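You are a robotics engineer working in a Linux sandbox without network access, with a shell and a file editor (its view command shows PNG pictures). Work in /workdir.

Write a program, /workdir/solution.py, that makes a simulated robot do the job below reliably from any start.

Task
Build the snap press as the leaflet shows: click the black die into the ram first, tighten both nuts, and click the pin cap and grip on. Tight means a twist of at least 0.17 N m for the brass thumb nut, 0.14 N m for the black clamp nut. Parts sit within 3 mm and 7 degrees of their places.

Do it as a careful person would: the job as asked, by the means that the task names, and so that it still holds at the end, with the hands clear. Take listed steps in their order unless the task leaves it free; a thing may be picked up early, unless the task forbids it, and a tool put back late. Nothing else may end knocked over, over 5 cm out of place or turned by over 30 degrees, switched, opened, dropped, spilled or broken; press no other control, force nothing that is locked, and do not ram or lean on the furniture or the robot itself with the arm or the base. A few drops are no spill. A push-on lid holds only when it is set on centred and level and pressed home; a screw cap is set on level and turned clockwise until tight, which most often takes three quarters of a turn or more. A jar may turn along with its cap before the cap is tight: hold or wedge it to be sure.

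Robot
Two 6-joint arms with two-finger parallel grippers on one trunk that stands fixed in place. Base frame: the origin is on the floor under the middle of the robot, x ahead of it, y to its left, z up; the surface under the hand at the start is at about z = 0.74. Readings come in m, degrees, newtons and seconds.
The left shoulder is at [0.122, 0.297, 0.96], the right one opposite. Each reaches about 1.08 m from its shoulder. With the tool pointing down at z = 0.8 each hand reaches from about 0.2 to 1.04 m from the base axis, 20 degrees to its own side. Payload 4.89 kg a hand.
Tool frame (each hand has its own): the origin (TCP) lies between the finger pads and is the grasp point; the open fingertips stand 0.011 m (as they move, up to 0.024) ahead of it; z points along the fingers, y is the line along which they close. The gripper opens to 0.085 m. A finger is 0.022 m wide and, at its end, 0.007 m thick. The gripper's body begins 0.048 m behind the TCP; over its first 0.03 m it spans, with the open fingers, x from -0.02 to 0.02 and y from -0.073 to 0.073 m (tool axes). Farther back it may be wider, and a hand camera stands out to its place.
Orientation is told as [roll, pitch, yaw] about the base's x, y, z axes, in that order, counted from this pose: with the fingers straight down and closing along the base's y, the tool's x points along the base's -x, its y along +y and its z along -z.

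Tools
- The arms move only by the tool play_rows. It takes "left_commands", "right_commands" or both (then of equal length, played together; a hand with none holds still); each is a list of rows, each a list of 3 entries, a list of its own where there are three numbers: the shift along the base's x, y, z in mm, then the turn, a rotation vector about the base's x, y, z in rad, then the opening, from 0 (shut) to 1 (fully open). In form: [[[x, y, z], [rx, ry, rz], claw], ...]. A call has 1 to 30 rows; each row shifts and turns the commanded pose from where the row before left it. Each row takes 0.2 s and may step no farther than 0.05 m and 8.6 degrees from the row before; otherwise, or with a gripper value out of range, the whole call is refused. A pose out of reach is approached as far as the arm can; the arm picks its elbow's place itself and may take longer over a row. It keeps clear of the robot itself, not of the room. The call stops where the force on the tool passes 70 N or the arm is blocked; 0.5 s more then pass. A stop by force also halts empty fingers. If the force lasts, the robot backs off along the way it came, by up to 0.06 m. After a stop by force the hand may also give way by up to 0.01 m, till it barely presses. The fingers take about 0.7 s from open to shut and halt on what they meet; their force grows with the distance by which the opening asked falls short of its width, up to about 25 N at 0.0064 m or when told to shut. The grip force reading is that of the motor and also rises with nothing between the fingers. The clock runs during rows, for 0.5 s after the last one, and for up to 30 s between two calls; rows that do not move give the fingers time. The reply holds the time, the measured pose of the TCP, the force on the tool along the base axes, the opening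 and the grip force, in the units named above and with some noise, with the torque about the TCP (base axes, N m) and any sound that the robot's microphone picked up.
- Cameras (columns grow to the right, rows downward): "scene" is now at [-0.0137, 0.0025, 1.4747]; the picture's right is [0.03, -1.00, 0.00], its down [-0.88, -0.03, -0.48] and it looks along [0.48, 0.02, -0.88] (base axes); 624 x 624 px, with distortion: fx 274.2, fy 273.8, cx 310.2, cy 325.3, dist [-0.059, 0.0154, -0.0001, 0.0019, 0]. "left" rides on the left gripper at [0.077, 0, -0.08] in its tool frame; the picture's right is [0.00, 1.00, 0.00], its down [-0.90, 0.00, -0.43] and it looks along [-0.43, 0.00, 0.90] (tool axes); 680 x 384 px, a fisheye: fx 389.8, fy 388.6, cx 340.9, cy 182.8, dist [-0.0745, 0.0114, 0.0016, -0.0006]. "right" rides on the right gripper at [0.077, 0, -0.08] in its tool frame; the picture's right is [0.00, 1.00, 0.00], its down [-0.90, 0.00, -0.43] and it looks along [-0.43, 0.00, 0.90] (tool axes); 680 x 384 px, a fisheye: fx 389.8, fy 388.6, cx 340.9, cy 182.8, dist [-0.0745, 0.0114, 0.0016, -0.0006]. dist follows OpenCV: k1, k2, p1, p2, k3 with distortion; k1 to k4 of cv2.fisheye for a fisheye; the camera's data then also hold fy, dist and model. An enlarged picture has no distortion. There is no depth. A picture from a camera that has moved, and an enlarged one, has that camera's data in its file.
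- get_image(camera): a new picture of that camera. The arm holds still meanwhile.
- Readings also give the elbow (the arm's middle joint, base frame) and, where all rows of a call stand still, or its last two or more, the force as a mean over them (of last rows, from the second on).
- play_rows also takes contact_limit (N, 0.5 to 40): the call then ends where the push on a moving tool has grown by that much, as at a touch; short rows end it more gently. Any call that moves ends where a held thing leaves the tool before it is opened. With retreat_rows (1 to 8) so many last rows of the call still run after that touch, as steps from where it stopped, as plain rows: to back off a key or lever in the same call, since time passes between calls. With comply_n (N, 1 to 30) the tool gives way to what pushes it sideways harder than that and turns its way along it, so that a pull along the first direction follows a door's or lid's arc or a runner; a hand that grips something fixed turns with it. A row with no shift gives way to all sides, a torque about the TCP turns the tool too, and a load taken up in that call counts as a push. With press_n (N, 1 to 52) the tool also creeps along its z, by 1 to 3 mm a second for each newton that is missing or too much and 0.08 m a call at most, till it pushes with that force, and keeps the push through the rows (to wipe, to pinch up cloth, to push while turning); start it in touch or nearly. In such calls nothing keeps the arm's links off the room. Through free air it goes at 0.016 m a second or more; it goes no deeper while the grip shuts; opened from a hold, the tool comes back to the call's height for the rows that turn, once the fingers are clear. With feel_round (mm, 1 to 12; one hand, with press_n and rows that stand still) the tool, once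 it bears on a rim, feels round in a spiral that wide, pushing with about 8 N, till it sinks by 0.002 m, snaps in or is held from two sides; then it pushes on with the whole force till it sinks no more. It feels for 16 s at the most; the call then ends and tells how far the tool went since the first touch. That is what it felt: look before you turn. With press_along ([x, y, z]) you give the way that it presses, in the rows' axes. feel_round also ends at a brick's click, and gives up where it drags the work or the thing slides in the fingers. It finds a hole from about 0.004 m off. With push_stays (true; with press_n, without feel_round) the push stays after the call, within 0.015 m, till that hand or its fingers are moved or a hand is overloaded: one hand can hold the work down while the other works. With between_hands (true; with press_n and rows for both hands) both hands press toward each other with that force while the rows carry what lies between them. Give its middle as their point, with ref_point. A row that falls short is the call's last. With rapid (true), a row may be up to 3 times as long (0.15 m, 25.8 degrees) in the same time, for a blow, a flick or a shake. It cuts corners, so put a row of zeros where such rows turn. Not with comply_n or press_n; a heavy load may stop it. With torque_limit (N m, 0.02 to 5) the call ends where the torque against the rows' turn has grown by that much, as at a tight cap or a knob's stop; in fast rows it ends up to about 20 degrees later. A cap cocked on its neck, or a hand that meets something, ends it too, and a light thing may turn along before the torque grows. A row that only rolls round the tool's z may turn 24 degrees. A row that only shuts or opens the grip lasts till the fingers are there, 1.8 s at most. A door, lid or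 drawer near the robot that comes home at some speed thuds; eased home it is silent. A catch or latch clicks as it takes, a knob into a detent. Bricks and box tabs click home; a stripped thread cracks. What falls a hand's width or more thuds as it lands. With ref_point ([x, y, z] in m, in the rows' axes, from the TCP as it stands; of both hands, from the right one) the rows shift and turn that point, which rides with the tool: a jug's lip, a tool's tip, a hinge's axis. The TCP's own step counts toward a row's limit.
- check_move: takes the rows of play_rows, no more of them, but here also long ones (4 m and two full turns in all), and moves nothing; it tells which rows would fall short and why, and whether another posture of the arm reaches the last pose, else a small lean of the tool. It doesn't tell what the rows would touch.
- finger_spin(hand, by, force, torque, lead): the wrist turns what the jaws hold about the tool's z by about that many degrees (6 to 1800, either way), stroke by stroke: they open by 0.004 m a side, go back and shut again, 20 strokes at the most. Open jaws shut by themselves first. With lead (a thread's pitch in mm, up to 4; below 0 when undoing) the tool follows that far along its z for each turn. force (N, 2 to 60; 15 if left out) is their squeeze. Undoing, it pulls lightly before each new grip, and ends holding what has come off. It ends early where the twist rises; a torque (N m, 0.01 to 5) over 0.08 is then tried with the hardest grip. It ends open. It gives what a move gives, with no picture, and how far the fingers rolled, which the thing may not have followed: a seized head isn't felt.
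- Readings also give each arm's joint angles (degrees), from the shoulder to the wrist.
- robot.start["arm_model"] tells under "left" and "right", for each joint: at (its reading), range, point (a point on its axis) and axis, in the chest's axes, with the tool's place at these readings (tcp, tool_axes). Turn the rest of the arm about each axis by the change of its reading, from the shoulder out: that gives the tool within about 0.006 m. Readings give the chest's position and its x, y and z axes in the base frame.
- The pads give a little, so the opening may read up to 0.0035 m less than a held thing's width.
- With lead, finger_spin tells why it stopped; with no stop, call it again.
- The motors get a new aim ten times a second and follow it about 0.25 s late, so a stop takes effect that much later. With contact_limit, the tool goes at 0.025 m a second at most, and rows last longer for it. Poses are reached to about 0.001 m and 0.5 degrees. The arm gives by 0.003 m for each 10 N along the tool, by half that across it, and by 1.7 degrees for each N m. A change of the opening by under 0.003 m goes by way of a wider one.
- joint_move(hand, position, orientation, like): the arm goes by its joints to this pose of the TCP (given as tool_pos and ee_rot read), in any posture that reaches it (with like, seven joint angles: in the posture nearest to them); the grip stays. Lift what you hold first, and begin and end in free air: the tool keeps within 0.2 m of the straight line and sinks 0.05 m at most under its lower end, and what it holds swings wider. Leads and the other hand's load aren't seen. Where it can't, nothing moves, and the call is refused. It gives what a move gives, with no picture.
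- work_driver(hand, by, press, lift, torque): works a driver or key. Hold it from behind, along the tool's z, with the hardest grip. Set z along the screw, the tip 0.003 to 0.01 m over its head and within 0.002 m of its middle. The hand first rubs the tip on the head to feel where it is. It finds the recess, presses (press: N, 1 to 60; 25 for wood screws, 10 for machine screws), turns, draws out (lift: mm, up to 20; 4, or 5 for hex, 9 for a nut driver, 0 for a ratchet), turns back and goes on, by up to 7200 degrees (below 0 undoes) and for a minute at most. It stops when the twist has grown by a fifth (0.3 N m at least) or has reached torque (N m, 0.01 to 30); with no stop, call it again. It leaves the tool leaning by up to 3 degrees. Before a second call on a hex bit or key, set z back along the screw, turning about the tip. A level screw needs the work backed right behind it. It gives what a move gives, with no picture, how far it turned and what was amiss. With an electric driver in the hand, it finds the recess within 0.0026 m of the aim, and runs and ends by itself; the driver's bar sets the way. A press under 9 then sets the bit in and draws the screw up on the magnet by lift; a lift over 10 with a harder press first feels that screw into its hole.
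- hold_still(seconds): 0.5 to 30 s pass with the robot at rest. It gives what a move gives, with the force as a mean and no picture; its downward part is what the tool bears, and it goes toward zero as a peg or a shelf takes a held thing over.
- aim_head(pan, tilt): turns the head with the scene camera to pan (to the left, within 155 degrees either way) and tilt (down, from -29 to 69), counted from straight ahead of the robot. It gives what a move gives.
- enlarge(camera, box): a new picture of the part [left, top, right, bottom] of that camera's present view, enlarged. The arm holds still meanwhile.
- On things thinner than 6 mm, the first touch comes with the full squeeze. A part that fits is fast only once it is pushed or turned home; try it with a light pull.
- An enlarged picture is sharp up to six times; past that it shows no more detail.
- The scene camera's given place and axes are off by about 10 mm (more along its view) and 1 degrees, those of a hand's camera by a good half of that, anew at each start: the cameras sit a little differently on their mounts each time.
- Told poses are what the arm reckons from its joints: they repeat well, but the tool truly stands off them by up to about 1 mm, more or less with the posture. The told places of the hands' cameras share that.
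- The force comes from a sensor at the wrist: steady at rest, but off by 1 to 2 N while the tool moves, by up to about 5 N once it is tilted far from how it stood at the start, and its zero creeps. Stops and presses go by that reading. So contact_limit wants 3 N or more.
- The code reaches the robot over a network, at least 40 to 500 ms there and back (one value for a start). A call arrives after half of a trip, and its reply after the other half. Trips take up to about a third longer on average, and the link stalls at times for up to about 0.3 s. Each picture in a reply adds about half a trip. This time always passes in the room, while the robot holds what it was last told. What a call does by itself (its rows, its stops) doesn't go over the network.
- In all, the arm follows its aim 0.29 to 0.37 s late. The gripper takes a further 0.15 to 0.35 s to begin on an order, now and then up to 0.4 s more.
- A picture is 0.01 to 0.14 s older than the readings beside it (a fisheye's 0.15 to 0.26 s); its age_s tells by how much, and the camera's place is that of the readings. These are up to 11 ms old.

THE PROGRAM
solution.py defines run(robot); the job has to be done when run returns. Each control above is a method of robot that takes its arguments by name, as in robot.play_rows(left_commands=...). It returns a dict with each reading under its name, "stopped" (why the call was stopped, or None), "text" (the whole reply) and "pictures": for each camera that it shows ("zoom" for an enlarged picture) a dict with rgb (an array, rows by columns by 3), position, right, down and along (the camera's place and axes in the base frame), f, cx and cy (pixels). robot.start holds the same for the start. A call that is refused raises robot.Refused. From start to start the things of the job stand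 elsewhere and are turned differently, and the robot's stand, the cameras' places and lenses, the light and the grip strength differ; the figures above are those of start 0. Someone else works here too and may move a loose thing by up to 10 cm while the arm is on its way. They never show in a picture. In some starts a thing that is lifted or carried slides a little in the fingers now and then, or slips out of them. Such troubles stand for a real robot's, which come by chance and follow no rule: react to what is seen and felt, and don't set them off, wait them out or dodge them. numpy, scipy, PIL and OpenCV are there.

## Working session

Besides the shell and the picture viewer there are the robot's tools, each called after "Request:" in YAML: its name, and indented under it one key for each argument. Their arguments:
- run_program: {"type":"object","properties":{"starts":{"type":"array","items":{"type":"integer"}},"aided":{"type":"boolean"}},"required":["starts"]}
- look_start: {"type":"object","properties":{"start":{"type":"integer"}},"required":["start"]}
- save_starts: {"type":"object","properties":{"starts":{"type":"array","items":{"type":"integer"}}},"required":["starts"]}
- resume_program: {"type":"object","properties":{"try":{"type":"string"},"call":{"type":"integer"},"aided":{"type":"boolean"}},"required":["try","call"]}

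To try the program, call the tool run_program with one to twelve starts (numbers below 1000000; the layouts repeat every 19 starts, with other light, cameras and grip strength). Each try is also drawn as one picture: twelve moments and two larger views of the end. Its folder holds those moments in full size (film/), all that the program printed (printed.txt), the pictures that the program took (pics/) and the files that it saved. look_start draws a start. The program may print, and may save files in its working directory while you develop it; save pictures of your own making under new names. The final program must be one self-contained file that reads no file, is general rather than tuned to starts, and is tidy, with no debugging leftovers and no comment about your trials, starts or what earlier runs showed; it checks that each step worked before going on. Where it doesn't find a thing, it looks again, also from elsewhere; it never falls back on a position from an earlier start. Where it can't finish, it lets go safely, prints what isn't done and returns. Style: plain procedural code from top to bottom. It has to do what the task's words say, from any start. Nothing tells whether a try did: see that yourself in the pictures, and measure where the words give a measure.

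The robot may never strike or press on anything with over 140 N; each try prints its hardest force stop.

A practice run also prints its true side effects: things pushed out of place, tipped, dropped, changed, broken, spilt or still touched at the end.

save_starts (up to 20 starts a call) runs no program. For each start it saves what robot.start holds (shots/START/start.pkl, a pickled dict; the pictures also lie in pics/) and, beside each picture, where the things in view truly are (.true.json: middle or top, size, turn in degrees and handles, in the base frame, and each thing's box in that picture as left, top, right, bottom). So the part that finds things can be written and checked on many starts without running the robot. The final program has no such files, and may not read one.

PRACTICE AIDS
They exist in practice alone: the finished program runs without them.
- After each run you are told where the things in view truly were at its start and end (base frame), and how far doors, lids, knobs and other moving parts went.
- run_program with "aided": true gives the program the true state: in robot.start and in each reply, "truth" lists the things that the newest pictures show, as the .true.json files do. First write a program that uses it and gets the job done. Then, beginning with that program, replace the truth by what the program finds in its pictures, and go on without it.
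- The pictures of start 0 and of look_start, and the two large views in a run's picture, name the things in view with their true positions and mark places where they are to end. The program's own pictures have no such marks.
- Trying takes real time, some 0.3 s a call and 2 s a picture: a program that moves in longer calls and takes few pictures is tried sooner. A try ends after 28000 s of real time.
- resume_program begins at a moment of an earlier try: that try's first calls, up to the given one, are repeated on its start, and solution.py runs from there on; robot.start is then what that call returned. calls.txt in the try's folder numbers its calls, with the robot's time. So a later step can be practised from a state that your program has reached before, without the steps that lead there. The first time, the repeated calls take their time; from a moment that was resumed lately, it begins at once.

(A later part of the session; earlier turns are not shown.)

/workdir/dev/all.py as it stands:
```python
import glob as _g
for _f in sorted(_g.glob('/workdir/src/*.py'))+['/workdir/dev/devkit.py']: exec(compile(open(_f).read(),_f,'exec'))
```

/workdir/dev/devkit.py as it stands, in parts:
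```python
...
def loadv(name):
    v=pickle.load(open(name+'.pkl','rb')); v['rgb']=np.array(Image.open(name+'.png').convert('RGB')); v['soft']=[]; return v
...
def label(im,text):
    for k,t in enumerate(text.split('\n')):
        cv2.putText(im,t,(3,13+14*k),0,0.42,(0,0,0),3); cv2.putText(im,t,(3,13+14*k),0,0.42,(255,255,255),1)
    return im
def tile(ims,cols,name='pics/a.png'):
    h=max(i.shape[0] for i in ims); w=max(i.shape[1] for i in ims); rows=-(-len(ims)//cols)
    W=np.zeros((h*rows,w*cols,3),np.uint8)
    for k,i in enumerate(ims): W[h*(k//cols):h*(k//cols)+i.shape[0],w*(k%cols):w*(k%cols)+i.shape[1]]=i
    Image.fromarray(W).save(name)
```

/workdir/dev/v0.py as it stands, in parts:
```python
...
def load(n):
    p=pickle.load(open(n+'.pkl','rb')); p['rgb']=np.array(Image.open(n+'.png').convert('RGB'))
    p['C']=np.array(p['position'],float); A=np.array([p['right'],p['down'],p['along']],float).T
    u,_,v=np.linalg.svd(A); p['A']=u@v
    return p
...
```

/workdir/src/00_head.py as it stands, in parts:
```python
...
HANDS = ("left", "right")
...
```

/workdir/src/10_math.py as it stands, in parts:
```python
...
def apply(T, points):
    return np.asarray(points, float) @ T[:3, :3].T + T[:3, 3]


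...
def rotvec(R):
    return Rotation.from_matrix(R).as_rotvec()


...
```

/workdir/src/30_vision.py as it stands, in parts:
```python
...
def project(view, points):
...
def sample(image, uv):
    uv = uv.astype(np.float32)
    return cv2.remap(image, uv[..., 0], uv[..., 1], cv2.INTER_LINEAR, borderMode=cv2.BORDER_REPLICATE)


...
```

View /workdir/pics/a.png

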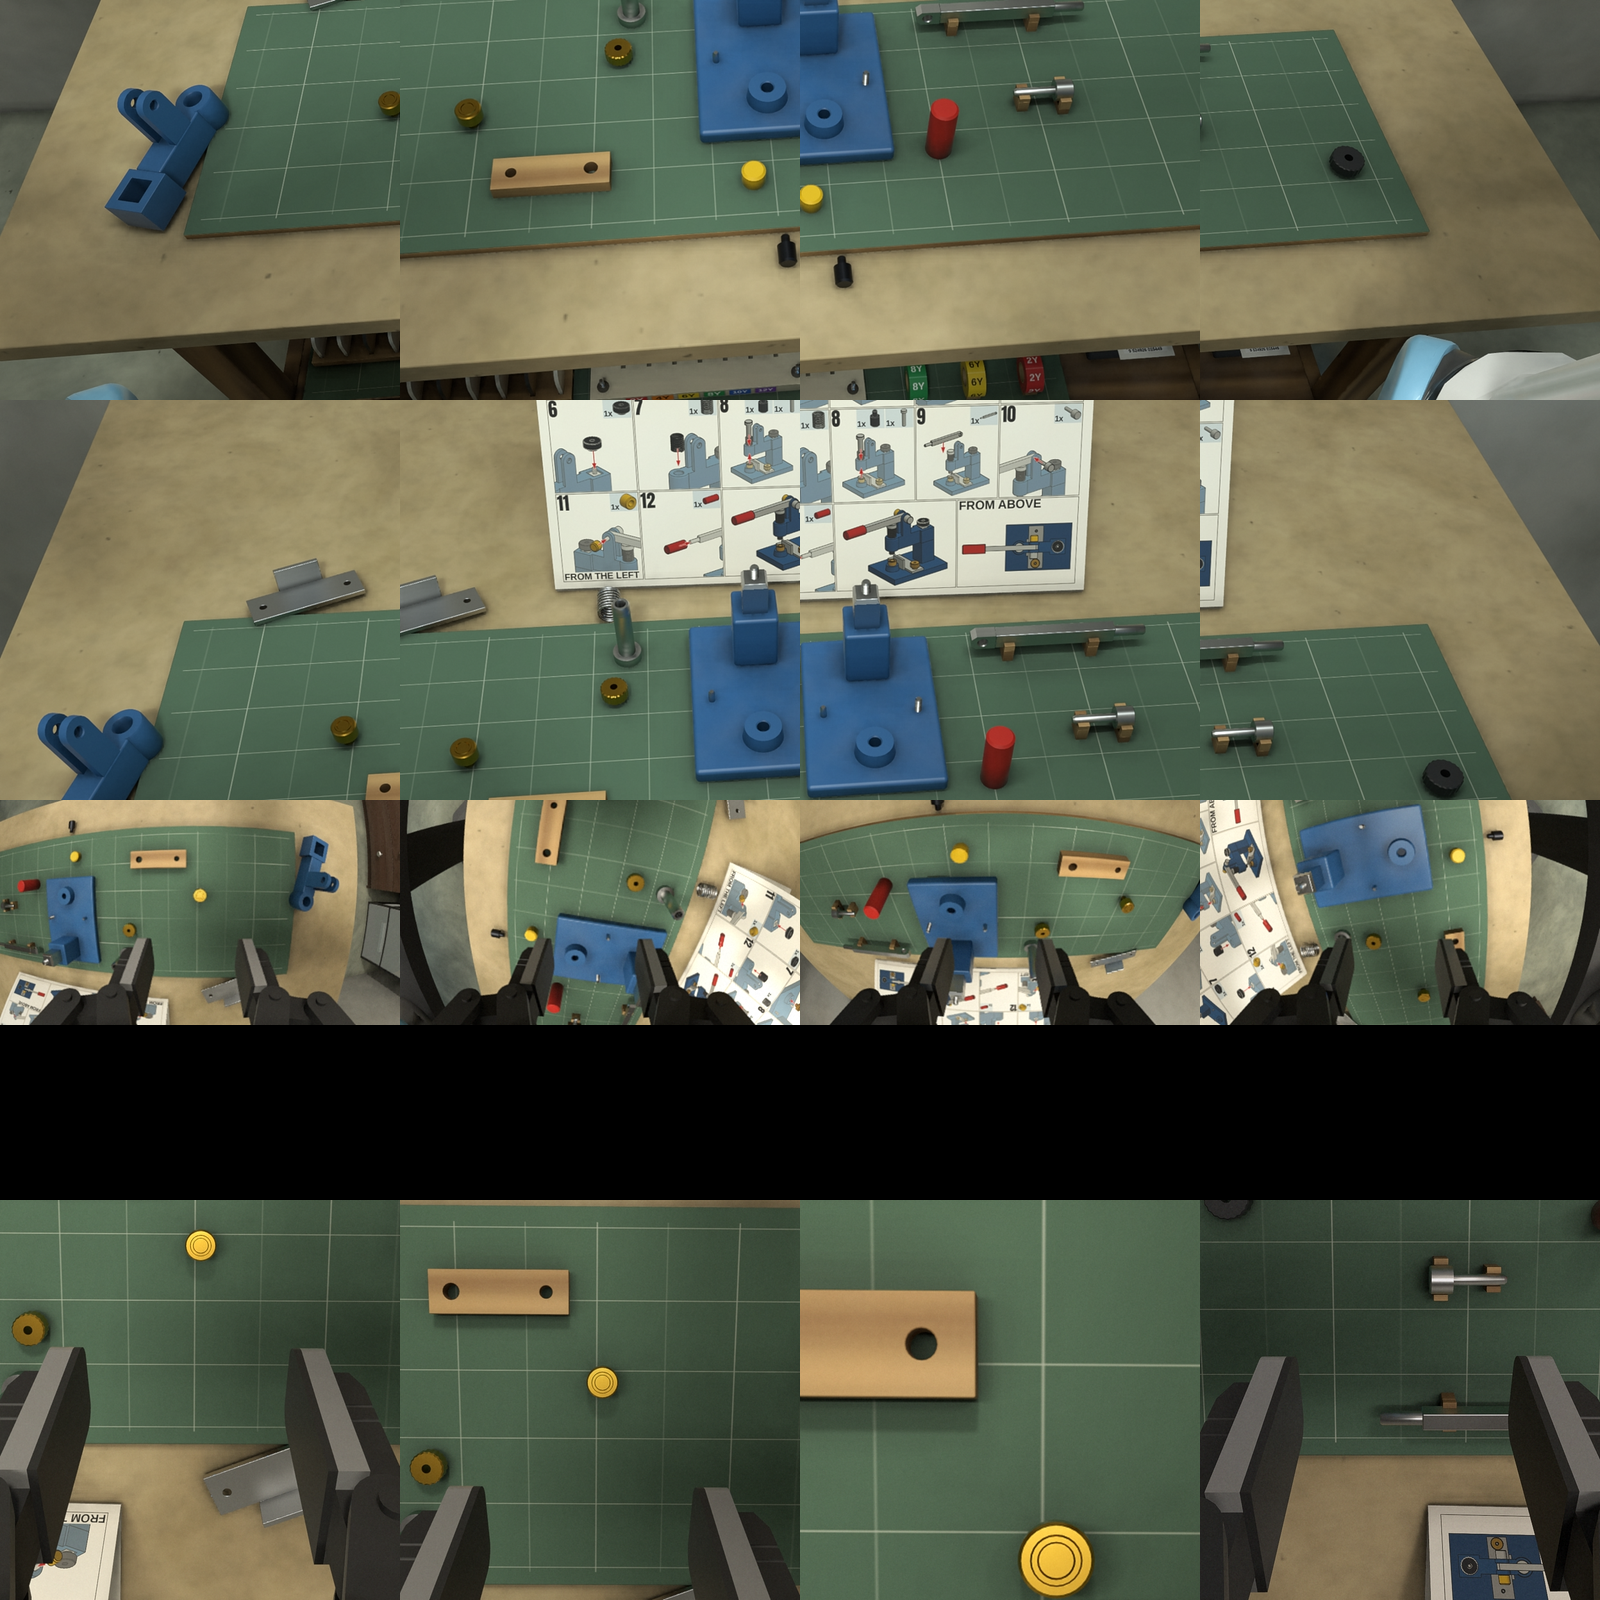

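Request:
run_program:
  starts: [1,2,3,5,6,7,8,9,10]
  aided: true

```text
start 1: the program ran to its end; ended at 69 s after 50 calls; force stops 0; side effects: none; picture: runs/008_start1/film.png
truly, at the start (base frame, m): brass die middle [0.558, 0.378, 0.761], turned -156.0 degrees; edge guide middle [0.533, 0.138, 0.763], turned 45.0 degrees; press head middle [0.68, 0.265, 0.793], turned -133.0 degrees; return spring middle [0.456, 0.314, 0.763], turned -83.0 degrees; ram middle [0.465, 0.239, 0.785], turned 61.0 degrees; press lever middle [0.607, -0.232, 0.771], turned 0.0 degrees; pivot pin middle [0.507, -0.253, 0.767], turned -101.0 degrees; brass thumb nut middle [0.333, -0.405, 0.749], turned -124.0 degrees; black clamp nut middle [0.608, -0.355, 0.757], turned -21.0 degrees; black die middle [0.386, 0.344, 0.761], turned -14.0 degrees; lever grip middle [0.325, -0.304, 0.77], turned 0.0 degrees; pin cap middle [0.554, -0.265, 0.757], turned 138.0 degrees; press frame middle [0.537, -0.05, 0.809], turned -90.0 degrees; snap press kit board middle [0.507, -0.05, 0.755], turned -90.0 degrees; snap press leaflet middle [0.795, -0.05, 0.873], turned -86.0 degrees
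truly, at the end (base frame, m): brass die middle [0.558, 0.378, 0.761], turned -156.0 degrees; edge guide middle [0.533, 0.138, 0.763], turned 45.0 degrees; press head middle [0.68, 0.265, 0.793], turned -133.0 degrees; return spring middle [0.456, 0.314, 0.763], turned -83.0 degrees; ram middle [0.465, 0.239, 0.785], turned 61.0 degrees; press lever middle [0.607, -0.232, 0.771], turned 0.0 degrees; pivot pin middle [0.507, -0.253, 0.767], turned -101.0 degrees; brass thumb nut middle [0.333, -0.405, 0.749], turned -124.0 degrees; black clamp nut middle [0.608, -0.355, 0.757], turned -21.0 degrees; black die middle [0.386, 0.344, 0.761], turned -14.0 degrees; lever grip middle [0.325, -0.304, 0.77], turned 0.0 degrees; pin cap middle [0.554, -0.265, 0.757], turned 138.0 degrees

start 2: the program ran to its end; ended at 58 s after 50 calls; force stops 0; side effects: none; picture: runs/008_start2/film.png
truly, at the start (base frame, m): brass die middle [0.424, -0.032, 0.761], turned -7.0 degrees; edge guide middle [0.389, 0.091, 0.759], turned 70.0 degrees; press head middle [0.5, 0.351, 0.794], turned 64.0 degrees; return spring middle [0.466, -0.06, 0.763], turned 12.0 degrees; ram middle [0.479, 0.2, 0.785], turned 12.0 degrees; press lever middle [0.657, -0.282, 0.771], turned 0.0 degrees; pivot pin middle [0.557, -0.303, 0.767], turned -103.0 degrees; brass thumb nut middle [0.584, -0.245, 0.757], turned -55.0 degrees; black clamp nut middle [0.627, -0.467, 0.757], turned 100.0 degrees; black die middle [0.587, -0.206, 0.761], turned -170.0 degrees; lever grip middle [0.614, -0.359, 0.779], turned 140.0 degrees; pin cap middle [0.48, -0.507, 0.757], turned -90.0 degrees; press frame middle [0.587, -0.1, 0.809], turned -90.0 degrees; snap press kit board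 middle [0.557, -0.1, 0.755], turned -90.0 degrees; snap press leaflet middle [0.831, -0.046, 0.873], turned -89.0 degrees
truly, at the end (base frame, m): brass die middle [0.424, -0.032, 0.761], turned -7.0 degrees; edge guide middle [0.389, 0.091, 0.759], turned 70.0 degrees; press head middle [0.5, 0.351, 0.794], turned 64.0 degrees; return spring middle [0.466, -0.06, 0.763], turned 12.0 degrees; ram middle [0.479, 0.2, 0.785], turned 12.0 degrees; press lever middle [0.657, -0.282, 0.771], turned 0.0 degrees; pivot pin middle [0.557, -0.303, 0.767], turned -103.0 degrees; brass thumb nut middle [0.584, -0.245, 0.757], turned -55.0 degrees; black clamp nut middle [0.627, -0.467, 0.757], turned 100.0 degrees; black die middle [0.587, -0.206, 0.761], turned -170.0 degrees; lever grip middle [0.614, -0.359, 0.779], turned 140.0 degrees; pin cap middle [0.48, -0.507, 0.757], turned -90.0 degrees

start 3: the program ran to its end; ended at 62 s after 50 calls; force stops 0; side effects: none; picture: runs/008_start3/film.png
truly, at the start (base frame, m): brass die middle [0.418, -0.193, 0.761], turned -65.0 degrees; edge guide middle [0.59, 0.311, 0.763], turned -151.0 degrees; press head middle [0.492, 0.198, 0.796], turned -99.0 degrees; return spring middle [0.499, 0.293, 0.763], turned 111.0 degrees; ram middle [0.265, 0.12, 0.776], turned 21.0 degrees; press lever middle [0.557, -0.282, 0.771], turned 0.0 degrees; pivot pin middle [0.457, -0.303, 0.767], turned -101.0 degrees; brass thumb nut middle [0.473, -0.499, 0.757], turned -143.0 degrees; black clamp nut middle [0.58, -0.449, 0.757], turned 45.0 degrees; black die middle [0.286, -0.182, 0.752], turned -150.0 degrees; lever grip middle [0.266, -0.254, 0.77], turned 109.0 degrees; pin cap middle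 [0.356, -0.136, 0.757], turned -94.0 degrees; snap press leaflet middle [0.733, -0.14, 0.873], turned -96.0 degrees; press frame middle [0.487, -0.1, 0.809], turned -90.0 degrees; snap press kit board middle [0.457, -0.1, 0.755], turned -90.0 degrees
truly, at the end (base frame, m): brass die middle [0.418, -0.193, 0.761], turned -65.0 degrees; edge guide middle [0.59, 0.311, 0.763], turned -151.0 degrees; press head middle [0.492, 0.198, 0.796], turned -99.0 degrees; return spring middle [0.499, 0.293, 0.763], turned 111.0 degrees; ram middle [0.265, 0.12, 0.776], turned 21.0 degrees; press lever middle [0.557, -0.282, 0.771], turned 0.0 degrees; pivot pin middle [0.457, -0.303, 0.767], turned -101.0 degrees; brass thumb nut middle [0.473, -0.499, 0.757], turned -143.0 degrees; black clamp nut middle [0.58, -0.449, 0.757], turned 45.0 degrees; black die middle [0.286, -0.182, 0.752], turned -150.0 degrees; lever grip middle [0.266, -0.254, 0.77], turned 109.0 degrees; pin cap middle [0.356, -0.136, 0.757], turned -94.0 degrees

start 5: the program ran to its end; ended at 60 s after 50 calls; force stops 0; side effects: none; picture: runs/008_start5/film.png
truly, at the start (base frame, m): brass die middle [0.64, -0.236, 0.761], turned 140.0 degrees; edge guide middle [0.577, 0.263, 0.763], turned 137.0 degrees; press head middle [0.437, -0.009, 0.793], turned 43.0 degrees; return spring middle [0.718, 0.25, 0.763], turned -144.0 degrees; ram middle [0.549, 0.158, 0.785], turned 54.0 degrees; press lever middle [0.707, -0.282, 0.771], turned 0.0 degrees; pivot pin middle [0.607, -0.303, 0.767], turned -103.0 degrees; brass thumb nut middle [0.438, -0.131, 0.749], turned -18.0 degrees; black clamp nut middle [0.697, -0.398, 0.757], turned -96.0 degrees; black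 die middle [0.542, -0.192, 0.761], turned -131.0 degrees; lever grip middle [0.55, -0.48, 0.779], turned 31.0 degrees; pin cap middle [0.646, -0.293, 0.757], turned -158.0 degrees; press frame middle [0.637, -0.1, 0.809], turned -90.0 degrees; snap press kit board middle [0.607, -0.1, 0.755], turned -90.0 degrees; snap press leaflet middle [0.915, -0.118, 0.873], turned -83.0 degrees
truly, at the end (base frame, m): brass die middle [0.64, -0.236, 0.761], turned 140.0 degrees; edge guide middle [0.577, 0.263, 0.763], turned 137.0 degrees; press head middle [0.437, -0.009, 0.793], turned 43.0 degrees; return spring middle [0.718, 0.25, 0.763], turned -144.0 degrees; ram middle [0.549, 0.158, 0.785], turned 54.0 degrees; press lever middle [0.707, -0.282, 0.771], turned 0.0 degrees; pivot pin middle [0.607, -0.303, 0.767], turned -103.0 degrees; brass thumb nut middle [0.438, -0.131, 0.749], turned -18.0 degrees; black clamp nut middle [0.697, -0.398, 0.757], turned -96.0 degrees; black die middle [0.542, -0.192, 0.761], turned -131.0 degrees; lever grip middle [0.55, -0.48, 0.779], turned 31.0 degrees; pin cap middle [0.646, -0.293, 0.757], turned -158.0 degrees

start 6: the program ran to its end; ended at 66 s after 50 calls; force stops 0; side effects: none; picture: runs/008_start6/film.png
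truly, at the start (base frame, m): brass die middle [0.253, -0.014, 0.752], turned 80.0 degrees; edge guide middle [0.359, 0.448, 0.763], turned 126.0 degrees; press head middle [0.426, 0.195, 0.796], turned -135.0 degrees; return spring middle [0.311, 0.111, 0.763], turned -162.0 degrees; ram middle [0.218, 0.248, 0.776], turned 157.0 degrees; press lever middle [0.507, -0.132, 0.771], turned 0.0 degrees; pivot pin middle [0.407, -0.153, 0.767], turned -103.0 degrees; brass thumb nut middle [0.437, -0.071, 0.757], turned 138.0 degrees; black clamp nut middle [0.412, -0.278, 0.757], turned 58.0 degrees; black die middle [0.506, 0.346, 0.761], turned -86.0 degrees; lever grip middle [0.447, -0.41, 0.752], turned 179.0 degrees; pin cap middle [0.313, -0.216, 0.757], turned 139.0 degrees; snap press leaflet middle [0.717, 0.063, 0.873], turned -100.0 degrees; press frame middle [0.437, 0.05, 0.809], turned -90.0 degrees
truly, at the end (base frame, m): brass die middle [0.253, -0.014, 0.752], turned 80.0 degrees; edge guide middle [0.359, 0.448, 0.763], turned 126.0 degrees; press head middle [0.426, 0.195, 0.796], turned -135.0 degrees; return spring middle [0.311, 0.111, 0.763], turned -162.0 degrees; ram middle [0.218, 0.248, 0.776], turned 157.0 degrees; press lever middle [0.507, -0.132, 0.771], turned 0.0 degrees; pivot pin middle [0.407, -0.153, 0.767], turned -103.0 degrees; brass thumb nut middle [0.437, -0.071, 0.757], turned 138.0 degrees; black clamp nut middle [0.412, -0.278, 0.757], turned 58.0 degrees; black die middle [0.506, 0.346, 0.761], turned -86.0 degrees; lever grip middle [0.447, -0.41, 0.752], turned 179.0 degrees; pin cap middle [0.313, -0.216, 0.757], turned 139.0 degrees

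start 7: the program ran to its end; ended at 65 s after 50 calls; force stops 0; side effects: none; picture: runs/008_start7/film.png
truly, at the start (base frame, m): brass die middle [0.689, 0.125, 0.752], turned -86.0 degrees; edge guide middle [0.519, 0.336, 0.763], turned 93.0 degrees; press head middle [0.592, 0.51, 0.792], turned 120.0 degrees; return spring middle [0.396, 0.117, 0.763], turned -147.0 degrees; ram middle [0.481, 0.231, 0.785], turned -86.0 degrees; press lever middle [0.607, -0.132, 0.771], turned 0.0 degrees; pivot pin middle [0.507, -0.153, 0.767], turned -103.0 degrees; brass thumb nut middle [0.531, -0.23, 0.757], turned -54.0 degrees; black clamp nut middle [0.468, -0.331, 0.757], turned 50.0 degrees; black die middle [0.593, 0.147, 0.761], turned -55.0 degrees; lever grip middle [0.466, -0.068, 0.779], turned -139.0 degrees; pin cap middle [0.553, -0.273, 0.757], turned 179.0 degrees; press frame middle [0.537, 0.05, 0.809], turned -90.0 degrees; snap press kit board middle [0.507, 0.05, 0.755], turned -90.0 degrees; snap press leaflet middle [0.802, 0.088, 0.873], turned -83.0 degrees
truly, at the end (base frame, m): brass die middle [0.689, 0.125, 0.752], turned -86.0 degrees; edge guide middle [0.519, 0.336, 0.763], turned 93.0 degrees; press head middle [0.592, 0.51, 0.792], turned 120.0 degrees; return spring middle [0.396, 0.117, 0.763], turned -147.0 degrees; ram middle [0.481, 0.231, 0.785], turned -86.0 degrees; press lever middle [0.607, -0.132, 0.771], turned 0.0 degrees; pivot pin middle [0.507, -0.153, 0.767], turned -103.0 degrees; brass thumb nut middle [0.531, -0.23, 0.757], turned -54.0 degrees; black clamp nut middle [0.468, -0.331, 0.757], turned 50.0 degrees; black die middle [0.593, 0.147, 0.761], turned -55.0 degrees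; lever grip middle [0.466, -0.068, 0.779], turned -139.0 degrees; pin cap middle [0.553, -0.273, 0.757], turned 179.0 degrees

start 8: the program ran to its end; ended at 60 s after 50 calls; force stops 0; side effects: none; picture: runs/008_start8/film.png
truly, at the start (base frame, m): brass die middle [0.456, 0.175, 0.761], turned 73.0 degrees; edge guide middle [0.621, 0.203, 0.763], turned 82.0 degrees; press head middle [0.389, 0.063, 0.796], turned 5.0 degrees; return spring middle [0.455, 0.113, 0.763], turned 91.0 degrees; ram middle [0.374, -0.039, 0.785], turned 45.0 degrees; press lever middle [0.607, -0.332, 0.771], turned 0.0 degrees; pivot pin middle [0.507, -0.353, 0.767], turned -103.0 degrees; brass thumb nut middle [0.439, -0.557, 0.757], turned 120.0 degrees; black clamp nut middle [0.522, -0.465, 0.757], turned 99.0 degrees; black die middle [0.378, -0.112, 0.761], turned -122.0 degrees; lever grip middle [0.429, -0.301, 0.779], turned -120.0 degrees; pin cap middle [0.329, -0.135, 0.748], turned 113.0 degrees; snap press leaflet middle [0.798, -0.137, 0.873], turned -88.0 degrees; press frame middle [0.537, -0.15, 0.809], turned -90.0 degrees; snap press kit board middle [0.507, -0.15, 0.755], turned -90.0 degrees
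truly, at the end (base frame, m): brass die middle [0.456, 0.175, 0.761], turned 73.0 degrees; edge guide middle [0.621, 0.203, 0.763], turned 82.0 degrees; press head middle [0.389, 0.063, 0.796], turned 5.0 degrees; return spring middle [0.455, 0.113, 0.763], turned 91.0 degrees; ram middle [0.374, -0.039, 0.785], turned 45.0 degrees; press lever middle [0.607, -0.332, 0.771], turned 0.0 degrees; pivot pin middle [0.507, -0.353, 0.767], turned -103.0 degrees; brass thumb nut middle [0.439, -0.557, 0.757], turned 120.0 degrees; black clamp nut middle [0.522, -0.465, 0.757], turned 99.0 degrees; black die middle [0.378, -0.112, 0.761], turned -122.0 degrees; lever grip middle [0.429, -0.301, 0.779], turned -120.0 degrees; pin cap middle [0.329, -0.135, 0.748], turned 113.0 degrees

start 9: the program ran to its end; ended at 72 s after 50 calls; force stops 0; side effects: none; picture: runs/008_start9/film.png
truly, at the start (base frame, m): brass die middle [0.505, 0.179, 0.761], turned -56.0 degrees; edge guide middle [0.294, 0.429, 0.76], turned -162.0 degrees; press head middle [0.577, 0.475, 0.796], turned 120.0 degrees; return spring middle [0.276, 0.202, 0.754], turned -176.0 degrees; ram middle [0.277, 0.349, 0.776], turned 153.0 degrees; press lever middle [0.557, -0.132, 0.771], turned 0.0 degrees; pivot pin middle [0.457, -0.153, 0.767], turned -103.0 degrees; brass thumb nut middle [0.582, -0.312, 0.757], turned -176.0 degrees; black clamp nut middle [0.74, -0.225, 0.749], turned -147.0 degrees; black die middle [0.519, 0.327, 0.761], turned 153.0 degrees; lever grip middle [0.468, -0.435, 0.77], turned 92.0 degrees; pin cap middle [0.283, -0.088, 0.748], turned -112.0 degrees; press frame middle [0.487, 0.05, 0.809], turned -90.0 degrees; snap press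 leaflet middle [0.755, 0.098, 0.873], turned -83.0 degrees; snap press kit board middle [0.457, 0.05, 0.755], turned -90.0 degrees
truly, at the end (base frame, m): brass die middle [0.505, 0.179, 0.761], turned -56.0 degrees; edge guide middle [0.294, 0.429, 0.76], turned -162.0 degrees; press head middle [0.577, 0.475, 0.796], turned 120.0 degrees; return spring middle [0.276, 0.202, 0.754], turned -176.0 degrees; ram middle [0.277, 0.349, 0.776], turned 153.0 degrees; press lever middle [0.557, -0.132, 0.771], turned 0.0 degrees; pivot pin middle [0.457, -0.153, 0.767], turned -103.0 degrees; brass thumb nut middle [0.582, -0.312, 0.757], turned -176.0 degrees; black clamp nut middle [0.74, -0.225, 0.749], turned -147.0 degrees; black die middle [0.519, 0.327, 0.761], turned 153.0 degrees; lever grip middle [0.468, -0.435, 0.77], turned 92.0 degrees; pin cap middle [0.283, -0.088, 0.748], turned -112.0 degrees

start 10: the program ran to its end; ended at 71 s after 50 calls; force stops 0; side effects: none; picture: runs/008_start10/film.png
truly, at the start (base frame, m): brass die middle [0.393, -0.081, 0.761], turned 148.0 degrees; edge guide middle [0.448, 0.4, 0.76], turned 22.0 degrees; press head middle [0.387, 0.223, 0.796], turned -105.0 degrees; return spring middle [0.69, 0.24, 0.754], turned -132.0 degrees; ram middle [0.594, 0.427, 0.751], turned 178.0 degrees; press lever middle [0.607, -0.232, 0.771], turned 0.0 degrees; pivot pin middle [0.507, -0.253, 0.767], turned -103.0 degrees; brass thumb nut middle [0.331, -0.185, 0.749], turned -38.0 degrees; black clamp nut middle [0.665, -0.523, 0.749], turned 138.0 degrees; black die middle [0.311, 0.325, 0.748], turned 125.0 degrees; lever grip middle [0.445, -0.46, 0.779], turned -158.0 degrees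; pin cap middle [0.536, -0.201, 0.757], turned -164.0 degrees; press frame middle [0.537, -0.05, 0.809], turned -90.0 degrees; snap press kit board middle [0.507, -0.05, 0.755], turned -90.0 degrees; snap press leaflet middle [0.82, -0.019, 0.873], turned -91.0 degrees
truly, at the end (base frame, m): brass die middle [0.393, -0.081, 0.761], turned 148.0 degrees; edge guide middle [0.448, 0.4, 0.76], turned 22.0 degrees; press head middle [0.387, 0.223, 0.796], turned -105.0 degrees; return spring middle [0.69, 0.24, 0.754], turned -132.0 degrees; ram middle [0.594, 0.427, 0.751], turned 178.0 degrees; press lever middle [0.607, -0.232, 0.771], turned 0.0 degrees; pivot pin middle [0.507, -0.253, 0.767], turned -103.0 degrees; brass thumb nut middle [0.331, -0.185, 0.749], turned -38.0 degrees; black clamp nut middle [0.665, -0.523, 0.749], turned 138.0 degrees; black die middle [0.311, 0.325, 0.748], turned 125.0 degrees; lever grip middle [0.445, -0.46, 0.779], turned -158.0 degrees; pin cap middle [0.536, -0.201, 0.757], turned -164.0 degrees
```

Request:
run_program:
  starts: [11,12,13,14,15,16,17,18]
  aided: true

```text
start 11: the program ran to its end; ended at 55 s after 50 calls; force stops 0; side effects: none; picture: runs/009_start11/film.png
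truly, at the start (base frame, m): brass die middle [0.456, -0.021, 0.752], turned -11.0 degrees; edge guide middle [0.743, 0.29, 0.763], turned -76.0 degrees; press head middle [0.684, 0.138, 0.796], turned -84.0 degrees; return spring middle [0.433, 0.038, 0.751], turned -100.0 degrees; ram middle [0.591, 0.043, 0.785], turned 14.0 degrees; press lever middle [0.707, -0.282, 0.771], turned 0.0 degrees; pivot pin middle [0.607, -0.303, 0.767], turned -101.0 degrees; brass thumb nut middle [0.516, -0.193, 0.757], turned 66.0 degrees; black clamp nut middle [0.582, -0.226, 0.757], turned -16.0 degrees; black die middle [0.497, -0.078, 0.761], turned 53.0 degrees; lever grip middle [0.808, -0.37, 0.77], turned 177.0 degrees; pin cap middle [0.49, -0.353, 0.757], turned 142.0 degrees; press frame middle [0.637, -0.1, 0.809], turned -90.0 degrees; snap press kit board middle [0.607, -0.1, 0.755], turned -90.0 degrees; snap press leaflet middle [0.88, -0.106, 0.873], turned -93.0 degrees
truly, at the end (base frame, m): brass die middle [0.456, -0.021, 0.752], turned -11.0 degrees; edge guide middle [0.743, 0.29, 0.763], turned -76.0 degrees; press head middle [0.684, 0.138, 0.796], turned -84.0 degrees; return spring middle [0.433, 0.038, 0.751], turned -100.0 degrees; ram middle [0.591, 0.043, 0.785], turned 14.0 degrees; press lever middle [0.707, -0.282, 0.771], turned 0.0 degrees; pivot pin middle [0.607, -0.303, 0.767], turned -101.0 degrees; brass thumb nut middle [0.516, -0.193, 0.757], turned 66.0 degrees; black clamp nut middle [0.582, -0.226, 0.757], turned -16.0 degrees; black die middle [0.497, -0.078, 0.761], turned 53.0 degrees; lever grip middle [0.808, -0.37, 0.77], turned 177.0 degrees; pin cap middle [0.49, -0.353, 0.757], turned 142.0 degrees

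start 12: the program ran to its end; ended at 57 s after 50 calls; force stops 0; side effects: none; picture: runs/009_start12/film.png
truly, at the start (base frame, m): brass die middle [0.528, 0.069, 0.761], turned -43.0 degrees; edge guide middle [0.336, -0.008, 0.76], turned 119.0 degrees; press head middle [0.555, 0.212, 0.796], turned 124.0 degrees; return spring middle [0.509, 0.376, 0.763], turned 155.0 degrees; ram middle [0.616, 0.373, 0.785], turned 135.0 degrees; press lever middle [0.607, -0.232, 0.771], turned 0.0 degrees; pivot pin middle [0.507, -0.253, 0.767], turned -103.0 degrees; brass thumb nut middle [0.634, -0.359, 0.757], turned -168.0 degrees; black clamp nut middle [0.45, -0.289, 0.757], turned -152.0 degrees; black die middle [0.587, 0.309, 0.761], turned 136.0 degrees; lever grip middle [0.488, -0.414, 0.779], turned 157.0 degrees; pin cap middle [0.429, -0.428, 0.757], turned -21.0 degrees; press frame middle [0.537, -0.05, 0.809], turned -90.0 degrees; snap press leaflet middle [0.782, -0.08, 0.873], turned -91.0 degrees; snap press kit board middle [0.507, -0.05, 0.755], turned -90.0 degrees
truly, at the end (base frame, m): brass die middle [0.528, 0.069, 0.761], turned -43.0 degrees; edge guide middle [0.336, -0.008, 0.76], turned 119.0 degrees; press head middle [0.555, 0.212, 0.796], turned 124.0 degrees; return spring middle [0.509, 0.376, 0.763], turned 155.0 degrees; ram middle [0.616, 0.373, 0.785], turned 135.0 degrees; press lever middle [0.607, -0.232, 0.771], turned 0.0 degrees; pivot pin middle [0.507, -0.253, 0.767], turned -103.0 degrees; brass thumb nut middle [0.634, -0.359, 0.757], turned -168.0 degrees; black clamp nut middle [0.45, -0.289, 0.757], turned -152.0 degrees; black die middle [0.587, 0.309, 0.761], turned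 136.0 degrees; lever grip middle [0.488, -0.414, 0.779], turned 157.0 degrees; pin cap middle [0.429, -0.428, 0.757], turned -21.0 degrees

start 13: the program ran to its end; ended at 56 s after 50 calls; force stops 0; side effects: none; picture: runs/009_start13/film.png
truly, at the start (base frame, m): brass die middle [0.332, 0.18, 0.761], turned -112.0 degrees; edge guide middle [0.435, 0.056, 0.763], turned -7.0 degrees; press head middle [0.62, 0.271, 0.793], turned -27.0 degrees; return spring middle [0.422, 0.158, 0.763], turned 58.0 degrees; ram middle [0.469, 0.186, 0.785], turned 75.0 degrees; press lever middle [0.557, -0.232, 0.771], turned 0.0 degrees; pivot pin middle [0.457, -0.253, 0.767], turned -103.0 degrees; brass thumb nut middle [0.427, -0.465, 0.757], turned 56.0 degrees; black clamp nut middle [0.291, -0.041, 0.749], turned -67.0 degrees; black die middle [0.484, 0.39, 0.752], turned -3.0 degrees; lever grip middle [0.59, -0.452, 0.779], turned -88.0 degrees; pin cap middle [0.406, -0.162, 0.757], turned 174.0 degrees; snap press leaflet middle [0.756, -0.07, 0.873], turned -83.0 degrees; press frame middle [0.487, -0.05, 0.809], turned -90.0 degrees; snap press kit board middle [0.457, -0.05, 0.755], turned -90.0 degrees
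truly, at the end (base frame, m): brass die middle [0.332, 0.18, 0.761], turned -112.0 degrees; edge guide middle [0.435, 0.056, 0.763], turned -7.0 degrees; press head middle [0.62, 0.271, 0.793], turned -27.0 degrees; return spring middle [0.422, 0.158, 0.763], turned 58.0 degrees; ram middle [0.469, 0.186, 0.785], turned 75.0 degrees; press lever middle [0.557, -0.232, 0.771], turned 0.0 degrees; pivot pin middle [0.457, -0.253, 0.767], turned -103.0 degrees; brass thumb nut middle [0.427, -0.465, 0.757], turned 56.0 degrees; black clamp nut middle [0.291, -0.041, 0.749], turned -67.0 degrees; black die middle [0.484, 0.39, 0.752], turned -3.0 degrees; lever grip middle [0.59, -0.452, 0.779], turned -88.0 degrees; pin cap middle [0.406, -0.162, 0.757], turned 174.0 degrees

start 14: the program ran to its end; ended at 73 s after 50 calls; force stops 0; side effects: none; picture: runs/009_start14/film.png
truly, at the start (base frame, m): brass die middle [0.335, 0.0, 0.761], turned 18.0 degrees; edge guide middle [0.343, 0.204, 0.763], turned -117.0 degrees; press head middle [0.547, 0.157, 0.796], turned 46.0 degrees; return spring middle [0.268, 0.082, 0.754], turned 141.0 degrees; ram middle [0.469, 0.256, 0.785], turned 146.0 degrees; press lever middle [0.557, -0.332, 0.771], turned 0.0 degrees; pivot pin middle [0.457, -0.353, 0.767], turned -101.0 degrees; brass thumb nut middle [0.268, -0.2, 0.749], turned -11.0 degrees; black clamp nut middle [0.563, -0.567, 0.757], turned 4.0 degrees; black die middle [0.332, 0.091, 0.761], turned -100.0 degrees; lever grip middle [0.402, -0.566, 0.779], turned 172.0 degrees; pin cap middle [0.366, -0.16, 0.757], turned 39.0 degrees; snap press leaflet middle [0.76, -0.166, 0.873], turned -89.0 degrees; press frame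 middle [0.487, -0.15, 0.809], turned -90.0 degrees; snap press kit board middle [0.457, -0.15, 0.755], turned -90.0 degrees
truly, at the end (base frame, m): brass die middle [0.335, 0.0, 0.761], turned 18.0 degrees; edge guide middle [0.343, 0.204, 0.763], turned -117.0 degrees; press head middle [0.547, 0.157, 0.796], turned 46.0 degrees; return spring middle [0.268, 0.082, 0.754], turned 141.0 degrees; ram middle [0.469, 0.256, 0.785], turned 146.0 degrees; press lever middle [0.557, -0.332, 0.771], turned 0.0 degrees; pivot pin middle [0.457, -0.353, 0.767], turned -101.0 degrees; brass thumb nut middle [0.268, -0.2, 0.749], turned -11.0 degrees; black clamp nut middle [0.563, -0.567, 0.757], turned 4.0 degrees; black die middle [0.332, 0.091, 0.761], turned -100.0 degrees; lever grip middle [0.402, -0.566, 0.779], turned 172.0 degrees; pin cap middle [0.366, -0.16, 0.757], turned 39.0 degrees

start 15: the program ran to its end; ended at 72 s after 50 calls; force stops 0; side effects: none; picture: runs/009_start15/film.png
truly, at the start (base frame, m): brass die middle [0.402, -0.012, 0.752], turned -148.0 degrees; edge guide middle [0.539, 0.324, 0.763], turned -61.0 degrees; press head middle [0.573, 0.11, 0.796], turned 103.0 degrees; return spring middle [0.627, 0.371, 0.754], turned -84.0 degrees; ram middle [0.744, 0.293, 0.751], turned -180.0 degrees; press lever middle [0.657, -0.282, 0.771], turned 0.0 degrees; pivot pin middle [0.557, -0.303, 0.767], turned -103.0 degrees; brass thumb nut middle [0.685, -0.462, 0.757], turned -179.0 degrees; black clamp nut middle [0.374, -0.105, 0.749], turned -151.0 degrees; black die middle [0.478, 0.007, 0.761], turned -114.0 degrees; lever grip middle [0.431, -0.438, 0.779], turned -71.0 degrees; pin cap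 middle [0.518, -0.35, 0.757], turned 174.0 degrees; press frame middle [0.587, -0.1, 0.809], turned -90.0 degrees; snap press kit board middle [0.557, -0.1, 0.755], turned -90.0 degrees; snap press leaflet middle [0.845, -0.077, 0.873], turned -93.0 degrees
truly, at the end (base frame, m): brass die middle [0.402, -0.012, 0.752], turned -148.0 degrees; edge guide middle [0.539, 0.324, 0.763], turned -61.0 degrees; press head middle [0.573, 0.11, 0.796], turned 103.0 degrees; return spring middle [0.627, 0.371, 0.754], turned -84.0 degrees; ram middle [0.744, 0.293, 0.751], turned -180.0 degrees; press lever middle [0.657, -0.282, 0.771], turned 0.0 degrees; pivot pin middle [0.557, -0.303, 0.767], turned -103.0 degrees; brass thumb nut middle [0.685, -0.462, 0.757], turned -179.0 degrees; black clamp nut middle [0.374, -0.105, 0.749], turned -151.0 degrees; black die middle [0.478, 0.007, 0.761], turned -114.0 degrees; lever grip middle [0.431, -0.438, 0.779], turned -71.0 degrees; pin cap middle [0.518, -0.35, 0.757], turned 174.0 degrees

start 16: the program ran to its end; ended at 56 s after 50 calls; force stops 0; side effects: none; picture: runs/009_start16/film.png
truly, at the start (base frame, m): brass die middle [0.387, -0.187, 0.752], turned 174.0 degrees; edge guide middle [0.596, 0.195, 0.763], turned -106.0 degrees; press head middle [0.572, 0.341, 0.795], turned -124.0 degrees; return spring middle [0.739, 0.247, 0.754], turned -15.0 degrees; ram middle [0.399, 0.313, 0.776], turned -96.0 degrees; press lever middle [0.657, -0.282, 0.771], turned 0.0 degrees; pivot pin middle [0.557, -0.303, 0.767], turned -103.0 degrees; brass thumb nut middle [0.452, -0.346, 0.757], turned -38.0 degrees; black clamp nut middle [0.543, -0.402, 0.757], turned 86.0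 degrees; black die middle [0.702, 0.038, 0.752], turned 170.0 degrees; lever grip middle [0.689, -0.473, 0.779], turned -19.0 degrees; pin cap middle [0.366, -0.261, 0.748], turned 31.0 degrees; press frame middle [0.587, -0.1, 0.809], turned -90.0 degrees; snap press kit board middle [0.557, -0.1, 0.755], turned -90.0 degrees; snap press leaflet middle [0.85, -0.013, 0.873], turned -95.0 degrees
truly, at the end (base frame, m): brass die middle [0.387, -0.187, 0.752], turned 174.0 degrees; edge guide middle [0.596, 0.195, 0.763], turned -106.0 degrees; press head middle [0.572, 0.341, 0.795], turned -124.0 degrees; return spring middle [0.739, 0.247, 0.754], turned -15.0 degrees; ram middle [0.399, 0.313, 0.776], turned -96.0 degrees; press lever middle [0.657, -0.282, 0.771], turned 0.0 degrees; pivot pin middle [0.557, -0.303, 0.767], turned -103.0 degrees; brass thumb nut middle [0.452, -0.346, 0.757], turned -38.0 degrees; black clamp nut middle [0.543, -0.402, 0.757], turned 86.0 degrees; black die middle [0.702, 0.038, 0.752], turned 170.0 degrees; lever grip middle [0.689, -0.473, 0.779], turned -19.0 degrees; pin cap middle [0.366, -0.261, 0.748], turned 31.0 degrees

start 17: the program ran to its end; ended at 54 s after 50 calls; force stops 0; side effects: none; picture: runs/009_start17/film.png
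truly, at the start (base frame, m): brass die middle [0.537, 0.266, 0.761], turned 31.0 degrees; edge guide middle [0.305, 0.1, 0.761], turned 74.0 degrees; press head middle [0.555, 0.332, 0.796], turned -95.0 degrees; return spring middle [0.534, 0.073, 0.763], turned 23.0 degrees; ram middle [0.417, 0.189, 0.785], turned 165.0 degrees; press lever middle [0.557, -0.232, 0.771], turned 0.0 degrees; pivot pin middle [0.457, -0.253, 0.767], turned -101.0 degrees; brass thumb nut middle [0.336, -0.02, 0.757], turned 62.0 degrees; black clamp nut middle [0.374, -0.336, 0.757], turned -177.0 degrees; black die middle [0.566, 0.16, 0.761], turned -145.0 degrees; lever grip middle [0.44, -0.443, 0.779], turned -61.0 degrees; pin cap middle [0.396, -0.393, 0.757], turned -134.0 degrees; snap press leaflet middle [0.753, -0.063, 0.873], turned -90.0 degrees; press frame middle [0.487, -0.05, 0.809], turned -90.0 degrees; snap press kit board middle [0.457, -0.05, 0.755], turned -90.0 degrees
truly, at the end (base frame, m): brass die middle [0.537, 0.266, 0.761], turned 31.0 degrees; edge guide middle [0.305, 0.1, 0.761], turned 74.0 degrees; press head middle [0.555, 0.332, 0.796], turned -95.0 degrees; return spring middle [0.534, 0.073, 0.763], turned 23.0 degrees; ram middle [0.417, 0.189, 0.785], turned 165.0 degrees; press lever middle [0.557, -0.232, 0.771], turned 0.0 degrees; pivot pin middle [0.457, -0.253, 0.767], turned -101.0 degrees; brass thumb nut middle [0.336, -0.02, 0.757], turned 62.0 degrees; black clamp nut middle [0.374, -0.336, 0.757], turned -177.0 degrees; black die middle [0.566, 0.16, 0.761], turned -145.0 degrees; lever grip middle [0.44, -0.443, 0.779], turned -61.0 degrees; pin cap middle [0.396, -0.393, 0.757], turned -134.0 degrees

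start 18: the program ran to its end; ended at 61 s after 50 calls; force stops 0; side effects: none; picture: runs/009_start18/film.png
truly, at the start (base frame, m): brass die middle [0.51, 0.076, 0.758], turned -61.0 degrees; edge guide middle [0.428, 0.037, 0.763], turned 103.0 degrees; press head middle [0.622, 0.202, 0.796], turned -86.0 degrees; return spring middle [0.609, 0.355, 0.754], turned -136.0 degrees; ram middle [0.623, 0.003, 0.785], turned -147.0 degrees; press lever middle [0.657, -0.282, 0.771], turned 0.0 degrees; pivot pin middle [0.557, -0.303, 0.767], turned -103.0 degrees; brass thumb nut middle [0.374, -0.334, 0.749], turned 45.0 degrees; black clamp nut middle [0.6, -0.54, 0.752], turned -101.0 degrees; black die middle [0.703, 0.083, 0.752], turned 41.0 degrees; lever grip middle [0.433, -0.257, 0.779], turned 78.0 degrees; pin cap middle [0.381, -0.275, 0.748], turned -31.0 degrees; press frame middle [0.587, -0.1, 0.809], turned -90.0 degrees; snap press kit board middle [0.557, -0.1, 0.755], turned -90.0 degrees; snap press leaflet middle [0.848, -0.103, 0.873], turned -95.0 degrees
truly, at the end (base frame, m): brass die middle [0.51, 0.076, 0.758], turned -61.0 degrees; edge guide middle [0.428, 0.037, 0.763], turned 103.0 degrees; press head middle [0.622, 0.202, 0.796], turned -86.0 degrees; return spring middle [0.609, 0.355, 0.754], turned -136.0 degrees; ram middle [0.623, 0.003, 0.785], turned -147.0 degrees; press lever middle [0.657, -0.282, 0.771], turned 0.0 degrees; pivot pin middle [0.557, -0.303, 0.767], turned -103.0 degrees; brass thumb nut middle [0.374, -0.334, 0.749], turned 45.0 degrees; black clamp nut middle [0.6, -0.54, 0.752], turned -101.0 degrees; black die middle [0.703, 0.083, 0.752], turned 41.0 degrees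; lever grip middle [0.433, -0.257, 0.779], turned 78.0 degrees; pin cap middle [0.381, -0.275, 0.748], turned -31.0 degrees
```

```bash
cd /workdir && mkdir -p G && for d in runs/00[789]_start*; do k=${d##*start}; ln -sfn ../$d G/$k; done; cat > dev/u1.py <<'E'
exec(open('dev/all.py').read())
tr=pickle.load(open('G/4/truth.pkl','rb'))
print(tr[0]); print(tr[4]); 
for s in range(19):
    St=pickle.load(open(f'G/{s}/end.state','rb'))
    st=pickle.load(open(f'shots/{s}/start.pkl','rb'))
    print(s,*[np.r_[St['mount'][h][:3,3],np.degrees(rotvec(St['mount'][h][:3,:3]))] for h in HANDS],pickle.load(open(f'G/{s}/left.op','rb')))
for n in ('scene','tile00','left0','leftz','leftz2'):
    v=loadv('G/4/'+n); print(n,v['told'][:3,3],v['f'],v['cx'],v['cy'],v['rgb'].shape,v['model'])
E
python3 dev/u1.py; cat G/4/calls.txt | cut -c1-150 | head -24
```

```text
{'name': 'brass die', 'centre': [0.538, 0.204, 0.761], 'size': [0.022, 0.022, 0.024], 'yaw': -179.0, 'tilt': 0, 'foot_top_z': [0.749, 0.773]}
{'name': 'ram', 'centre': [0.65, 0.068, 0.785], 'size': [0.026, 0.026, 0.072], 'yaw': 24.0, 'tilt': 0, 'foot_top_z': [0.749, 0.821]}
0 [ 77.16  -0.7  -80.73 -19.93 -19.91  88.33] [ 76.16  -0.56 -80.13 -19.88 -19.93  88.4 ] 45.1
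1 [ 76.6   -0.5  -80.4  -20.   -20.1   88.39] [ 76.16   0.17 -79.73 -19.93 -20.12  88.42] 45.199999999999996
2 [ 77.7    0.   -80.7  -20.01 -20.13  88.39] [ 77.2   -0.43 -80.1  -19.95 -20.14  88.43] 45.1
3 [ 76.84   0.4  -80.47 -19.93 -19.97  88.46] [ 77.6    0.4  -80.   -19.91 -19.99  88.46] 45.1
4 [ 77.4   -0.16 -80.3  -20.03 -19.93  88.27] [ 77.    -0.6  -80.   -20.02 -19.97  88.2 ] 45.199999999999996
5 [ 77.2    0.6  -80.2  -20.02 -19.95  88.38] [ 77.5    0.4  -79.9  -19.97 -19.98  88.35] 45.1
6 [ 77.74  -0.26 -80.36 -20.04 -20.04  88.37] [ 76.76  -0.7  -80.03 -19.9  -20.    88.42] 45.400000000000006
7 [ 76.3   -0.5  -80.5  -19.93 -19.94  88.38] [ 76.1    0.63 -80.4  -19.91 -19.97  88.41] 45.1
8 [ 77.18  -0.33 -80.73 -19.94 -19.9   88.4 ] [ 76.3   -0.24 -79.9  -19.96 -19.81  88.48] 45.199999999999996
9 [ 76.4   -0.4  -80.6  -20.03 -19.85  88.37] [ 76.2    0.3  -80.2  -20.04 -19.91  88.35] 45.199999999999996
10 [ 77.1   -0.7  -80.5  -19.95 -20.08  88.36] [ 76.2   -0.3  -80.   -19.94 -20.09  88.42] 45.3
11 [ 77.16   0.3  -80.43 -19.92 -20.1   88.38] [ 77.5    0.1  -79.8  -19.95 -20.15  88.42] 45.199999999999996
12 [ 76.3    0.2  -80.6  -19.99 -20.16  88.37] [ 76.96   0.64 -80.13 -19.95 -20.1   88.42] 45.1
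13 [ 76.46  -0.07 -80.63 -20.02 -19.99  88.49] [ 77.     0.2  -79.9  -19.98 -20.    88.43] 45.199999999999996
14 [ 76.4   -0.3  -80.6  -20.04 -20.06  88.35] [ 76.16   0.36 -80.03 -20.03 -20.02  88.32] 45.199999999999996
15 [ 77.5   -0.5  -80.7  -19.88 -20.03  88.41] [ 76.7   -0.9  -79.7  -19.89 -20.04  88.43] 45.400000000000006
16 [ 76.04   0.3  -80.77 -19.96 -19.98  88.39] [ 76.96   0.9  -80.23 -19.88 -20.    88.44] 45.1
17 [ 77.5    0.4  -80.4  -19.91 -19.96  88.4 ] [ 77.64  -0.36 -79.77 -19.92 -19.95  88.42] 45.199999999999996
18 [ 76.8   -0.8  -80.4  -19.96 -20.06  88.29] [ 76.    -0.37 -80.   -19.93 -20.04  88.31] 45.199999999999996
scene [  -0.4   -7.3 1489.5] 266.1 309.7 324.8 (624, 624, 3) radial
tile00 [  -0.4   -7.4 1489.5] 1358.8 1015.3 92.3 (624, 624, 3) None
left0 [ 500.9  200.3 1145.7] 389.8 340.4 182.3 (384, 680, 3) fisheye
leftz [ 500.9  200.3 1145.6] 902.2 342.0 122.1 (680, 680, 3) None
leftz2 [ 500.8  200.3 1145.7] 919.6 344.9 356.0 (680, 680, 3) None
1 0.2 s check_move
2 3.3 s play_rows
3 3.4 s check_move
4 7.0 s play_rows
5 8.2 s aim_head
6 8.2 s get_image
7 8.4 s enlarge
8 8.5 s enlarge
9 8.7 s enlarge
10 8.8 s enlarge
11 8.9 s enlarge
12 9.1 s enlarge
13 9.2 s enlarge
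14 9.4 s enlarge
15 11.0 s play_rows
16 11.1 s check_move
17 14.7 s play_rows
18 14.8 s get_image
19 14.9 s enlarge
20 15.0 s enlarge
21 15.2 s enlarge
22 15.4 s check_move
23 19.1 s play_rows
24 19.2 s get_image
```

```bash
cd /workdir && cat > dev/u2.py <<'E'
exec(open('dev/all.py').read())
ims=[]
for s in range(19):
    St=pickle.load(open(f'G/{s}/end.state','rb')); v=loadv(f'G/{s}/scene')
    y,x=np.meshgrid(np.arange(620,-620,-3.1),np.arange(330,-330,-3.1))
    uv=project(v,apply(St['press'],np.stack([x,y,0*x],-1)))
    ims.append(label(sample(v['rgb'],uv).copy(),str(s)))
tile(ims,4)
E
python3 dev/u2.py
```

```text
(no output)
```

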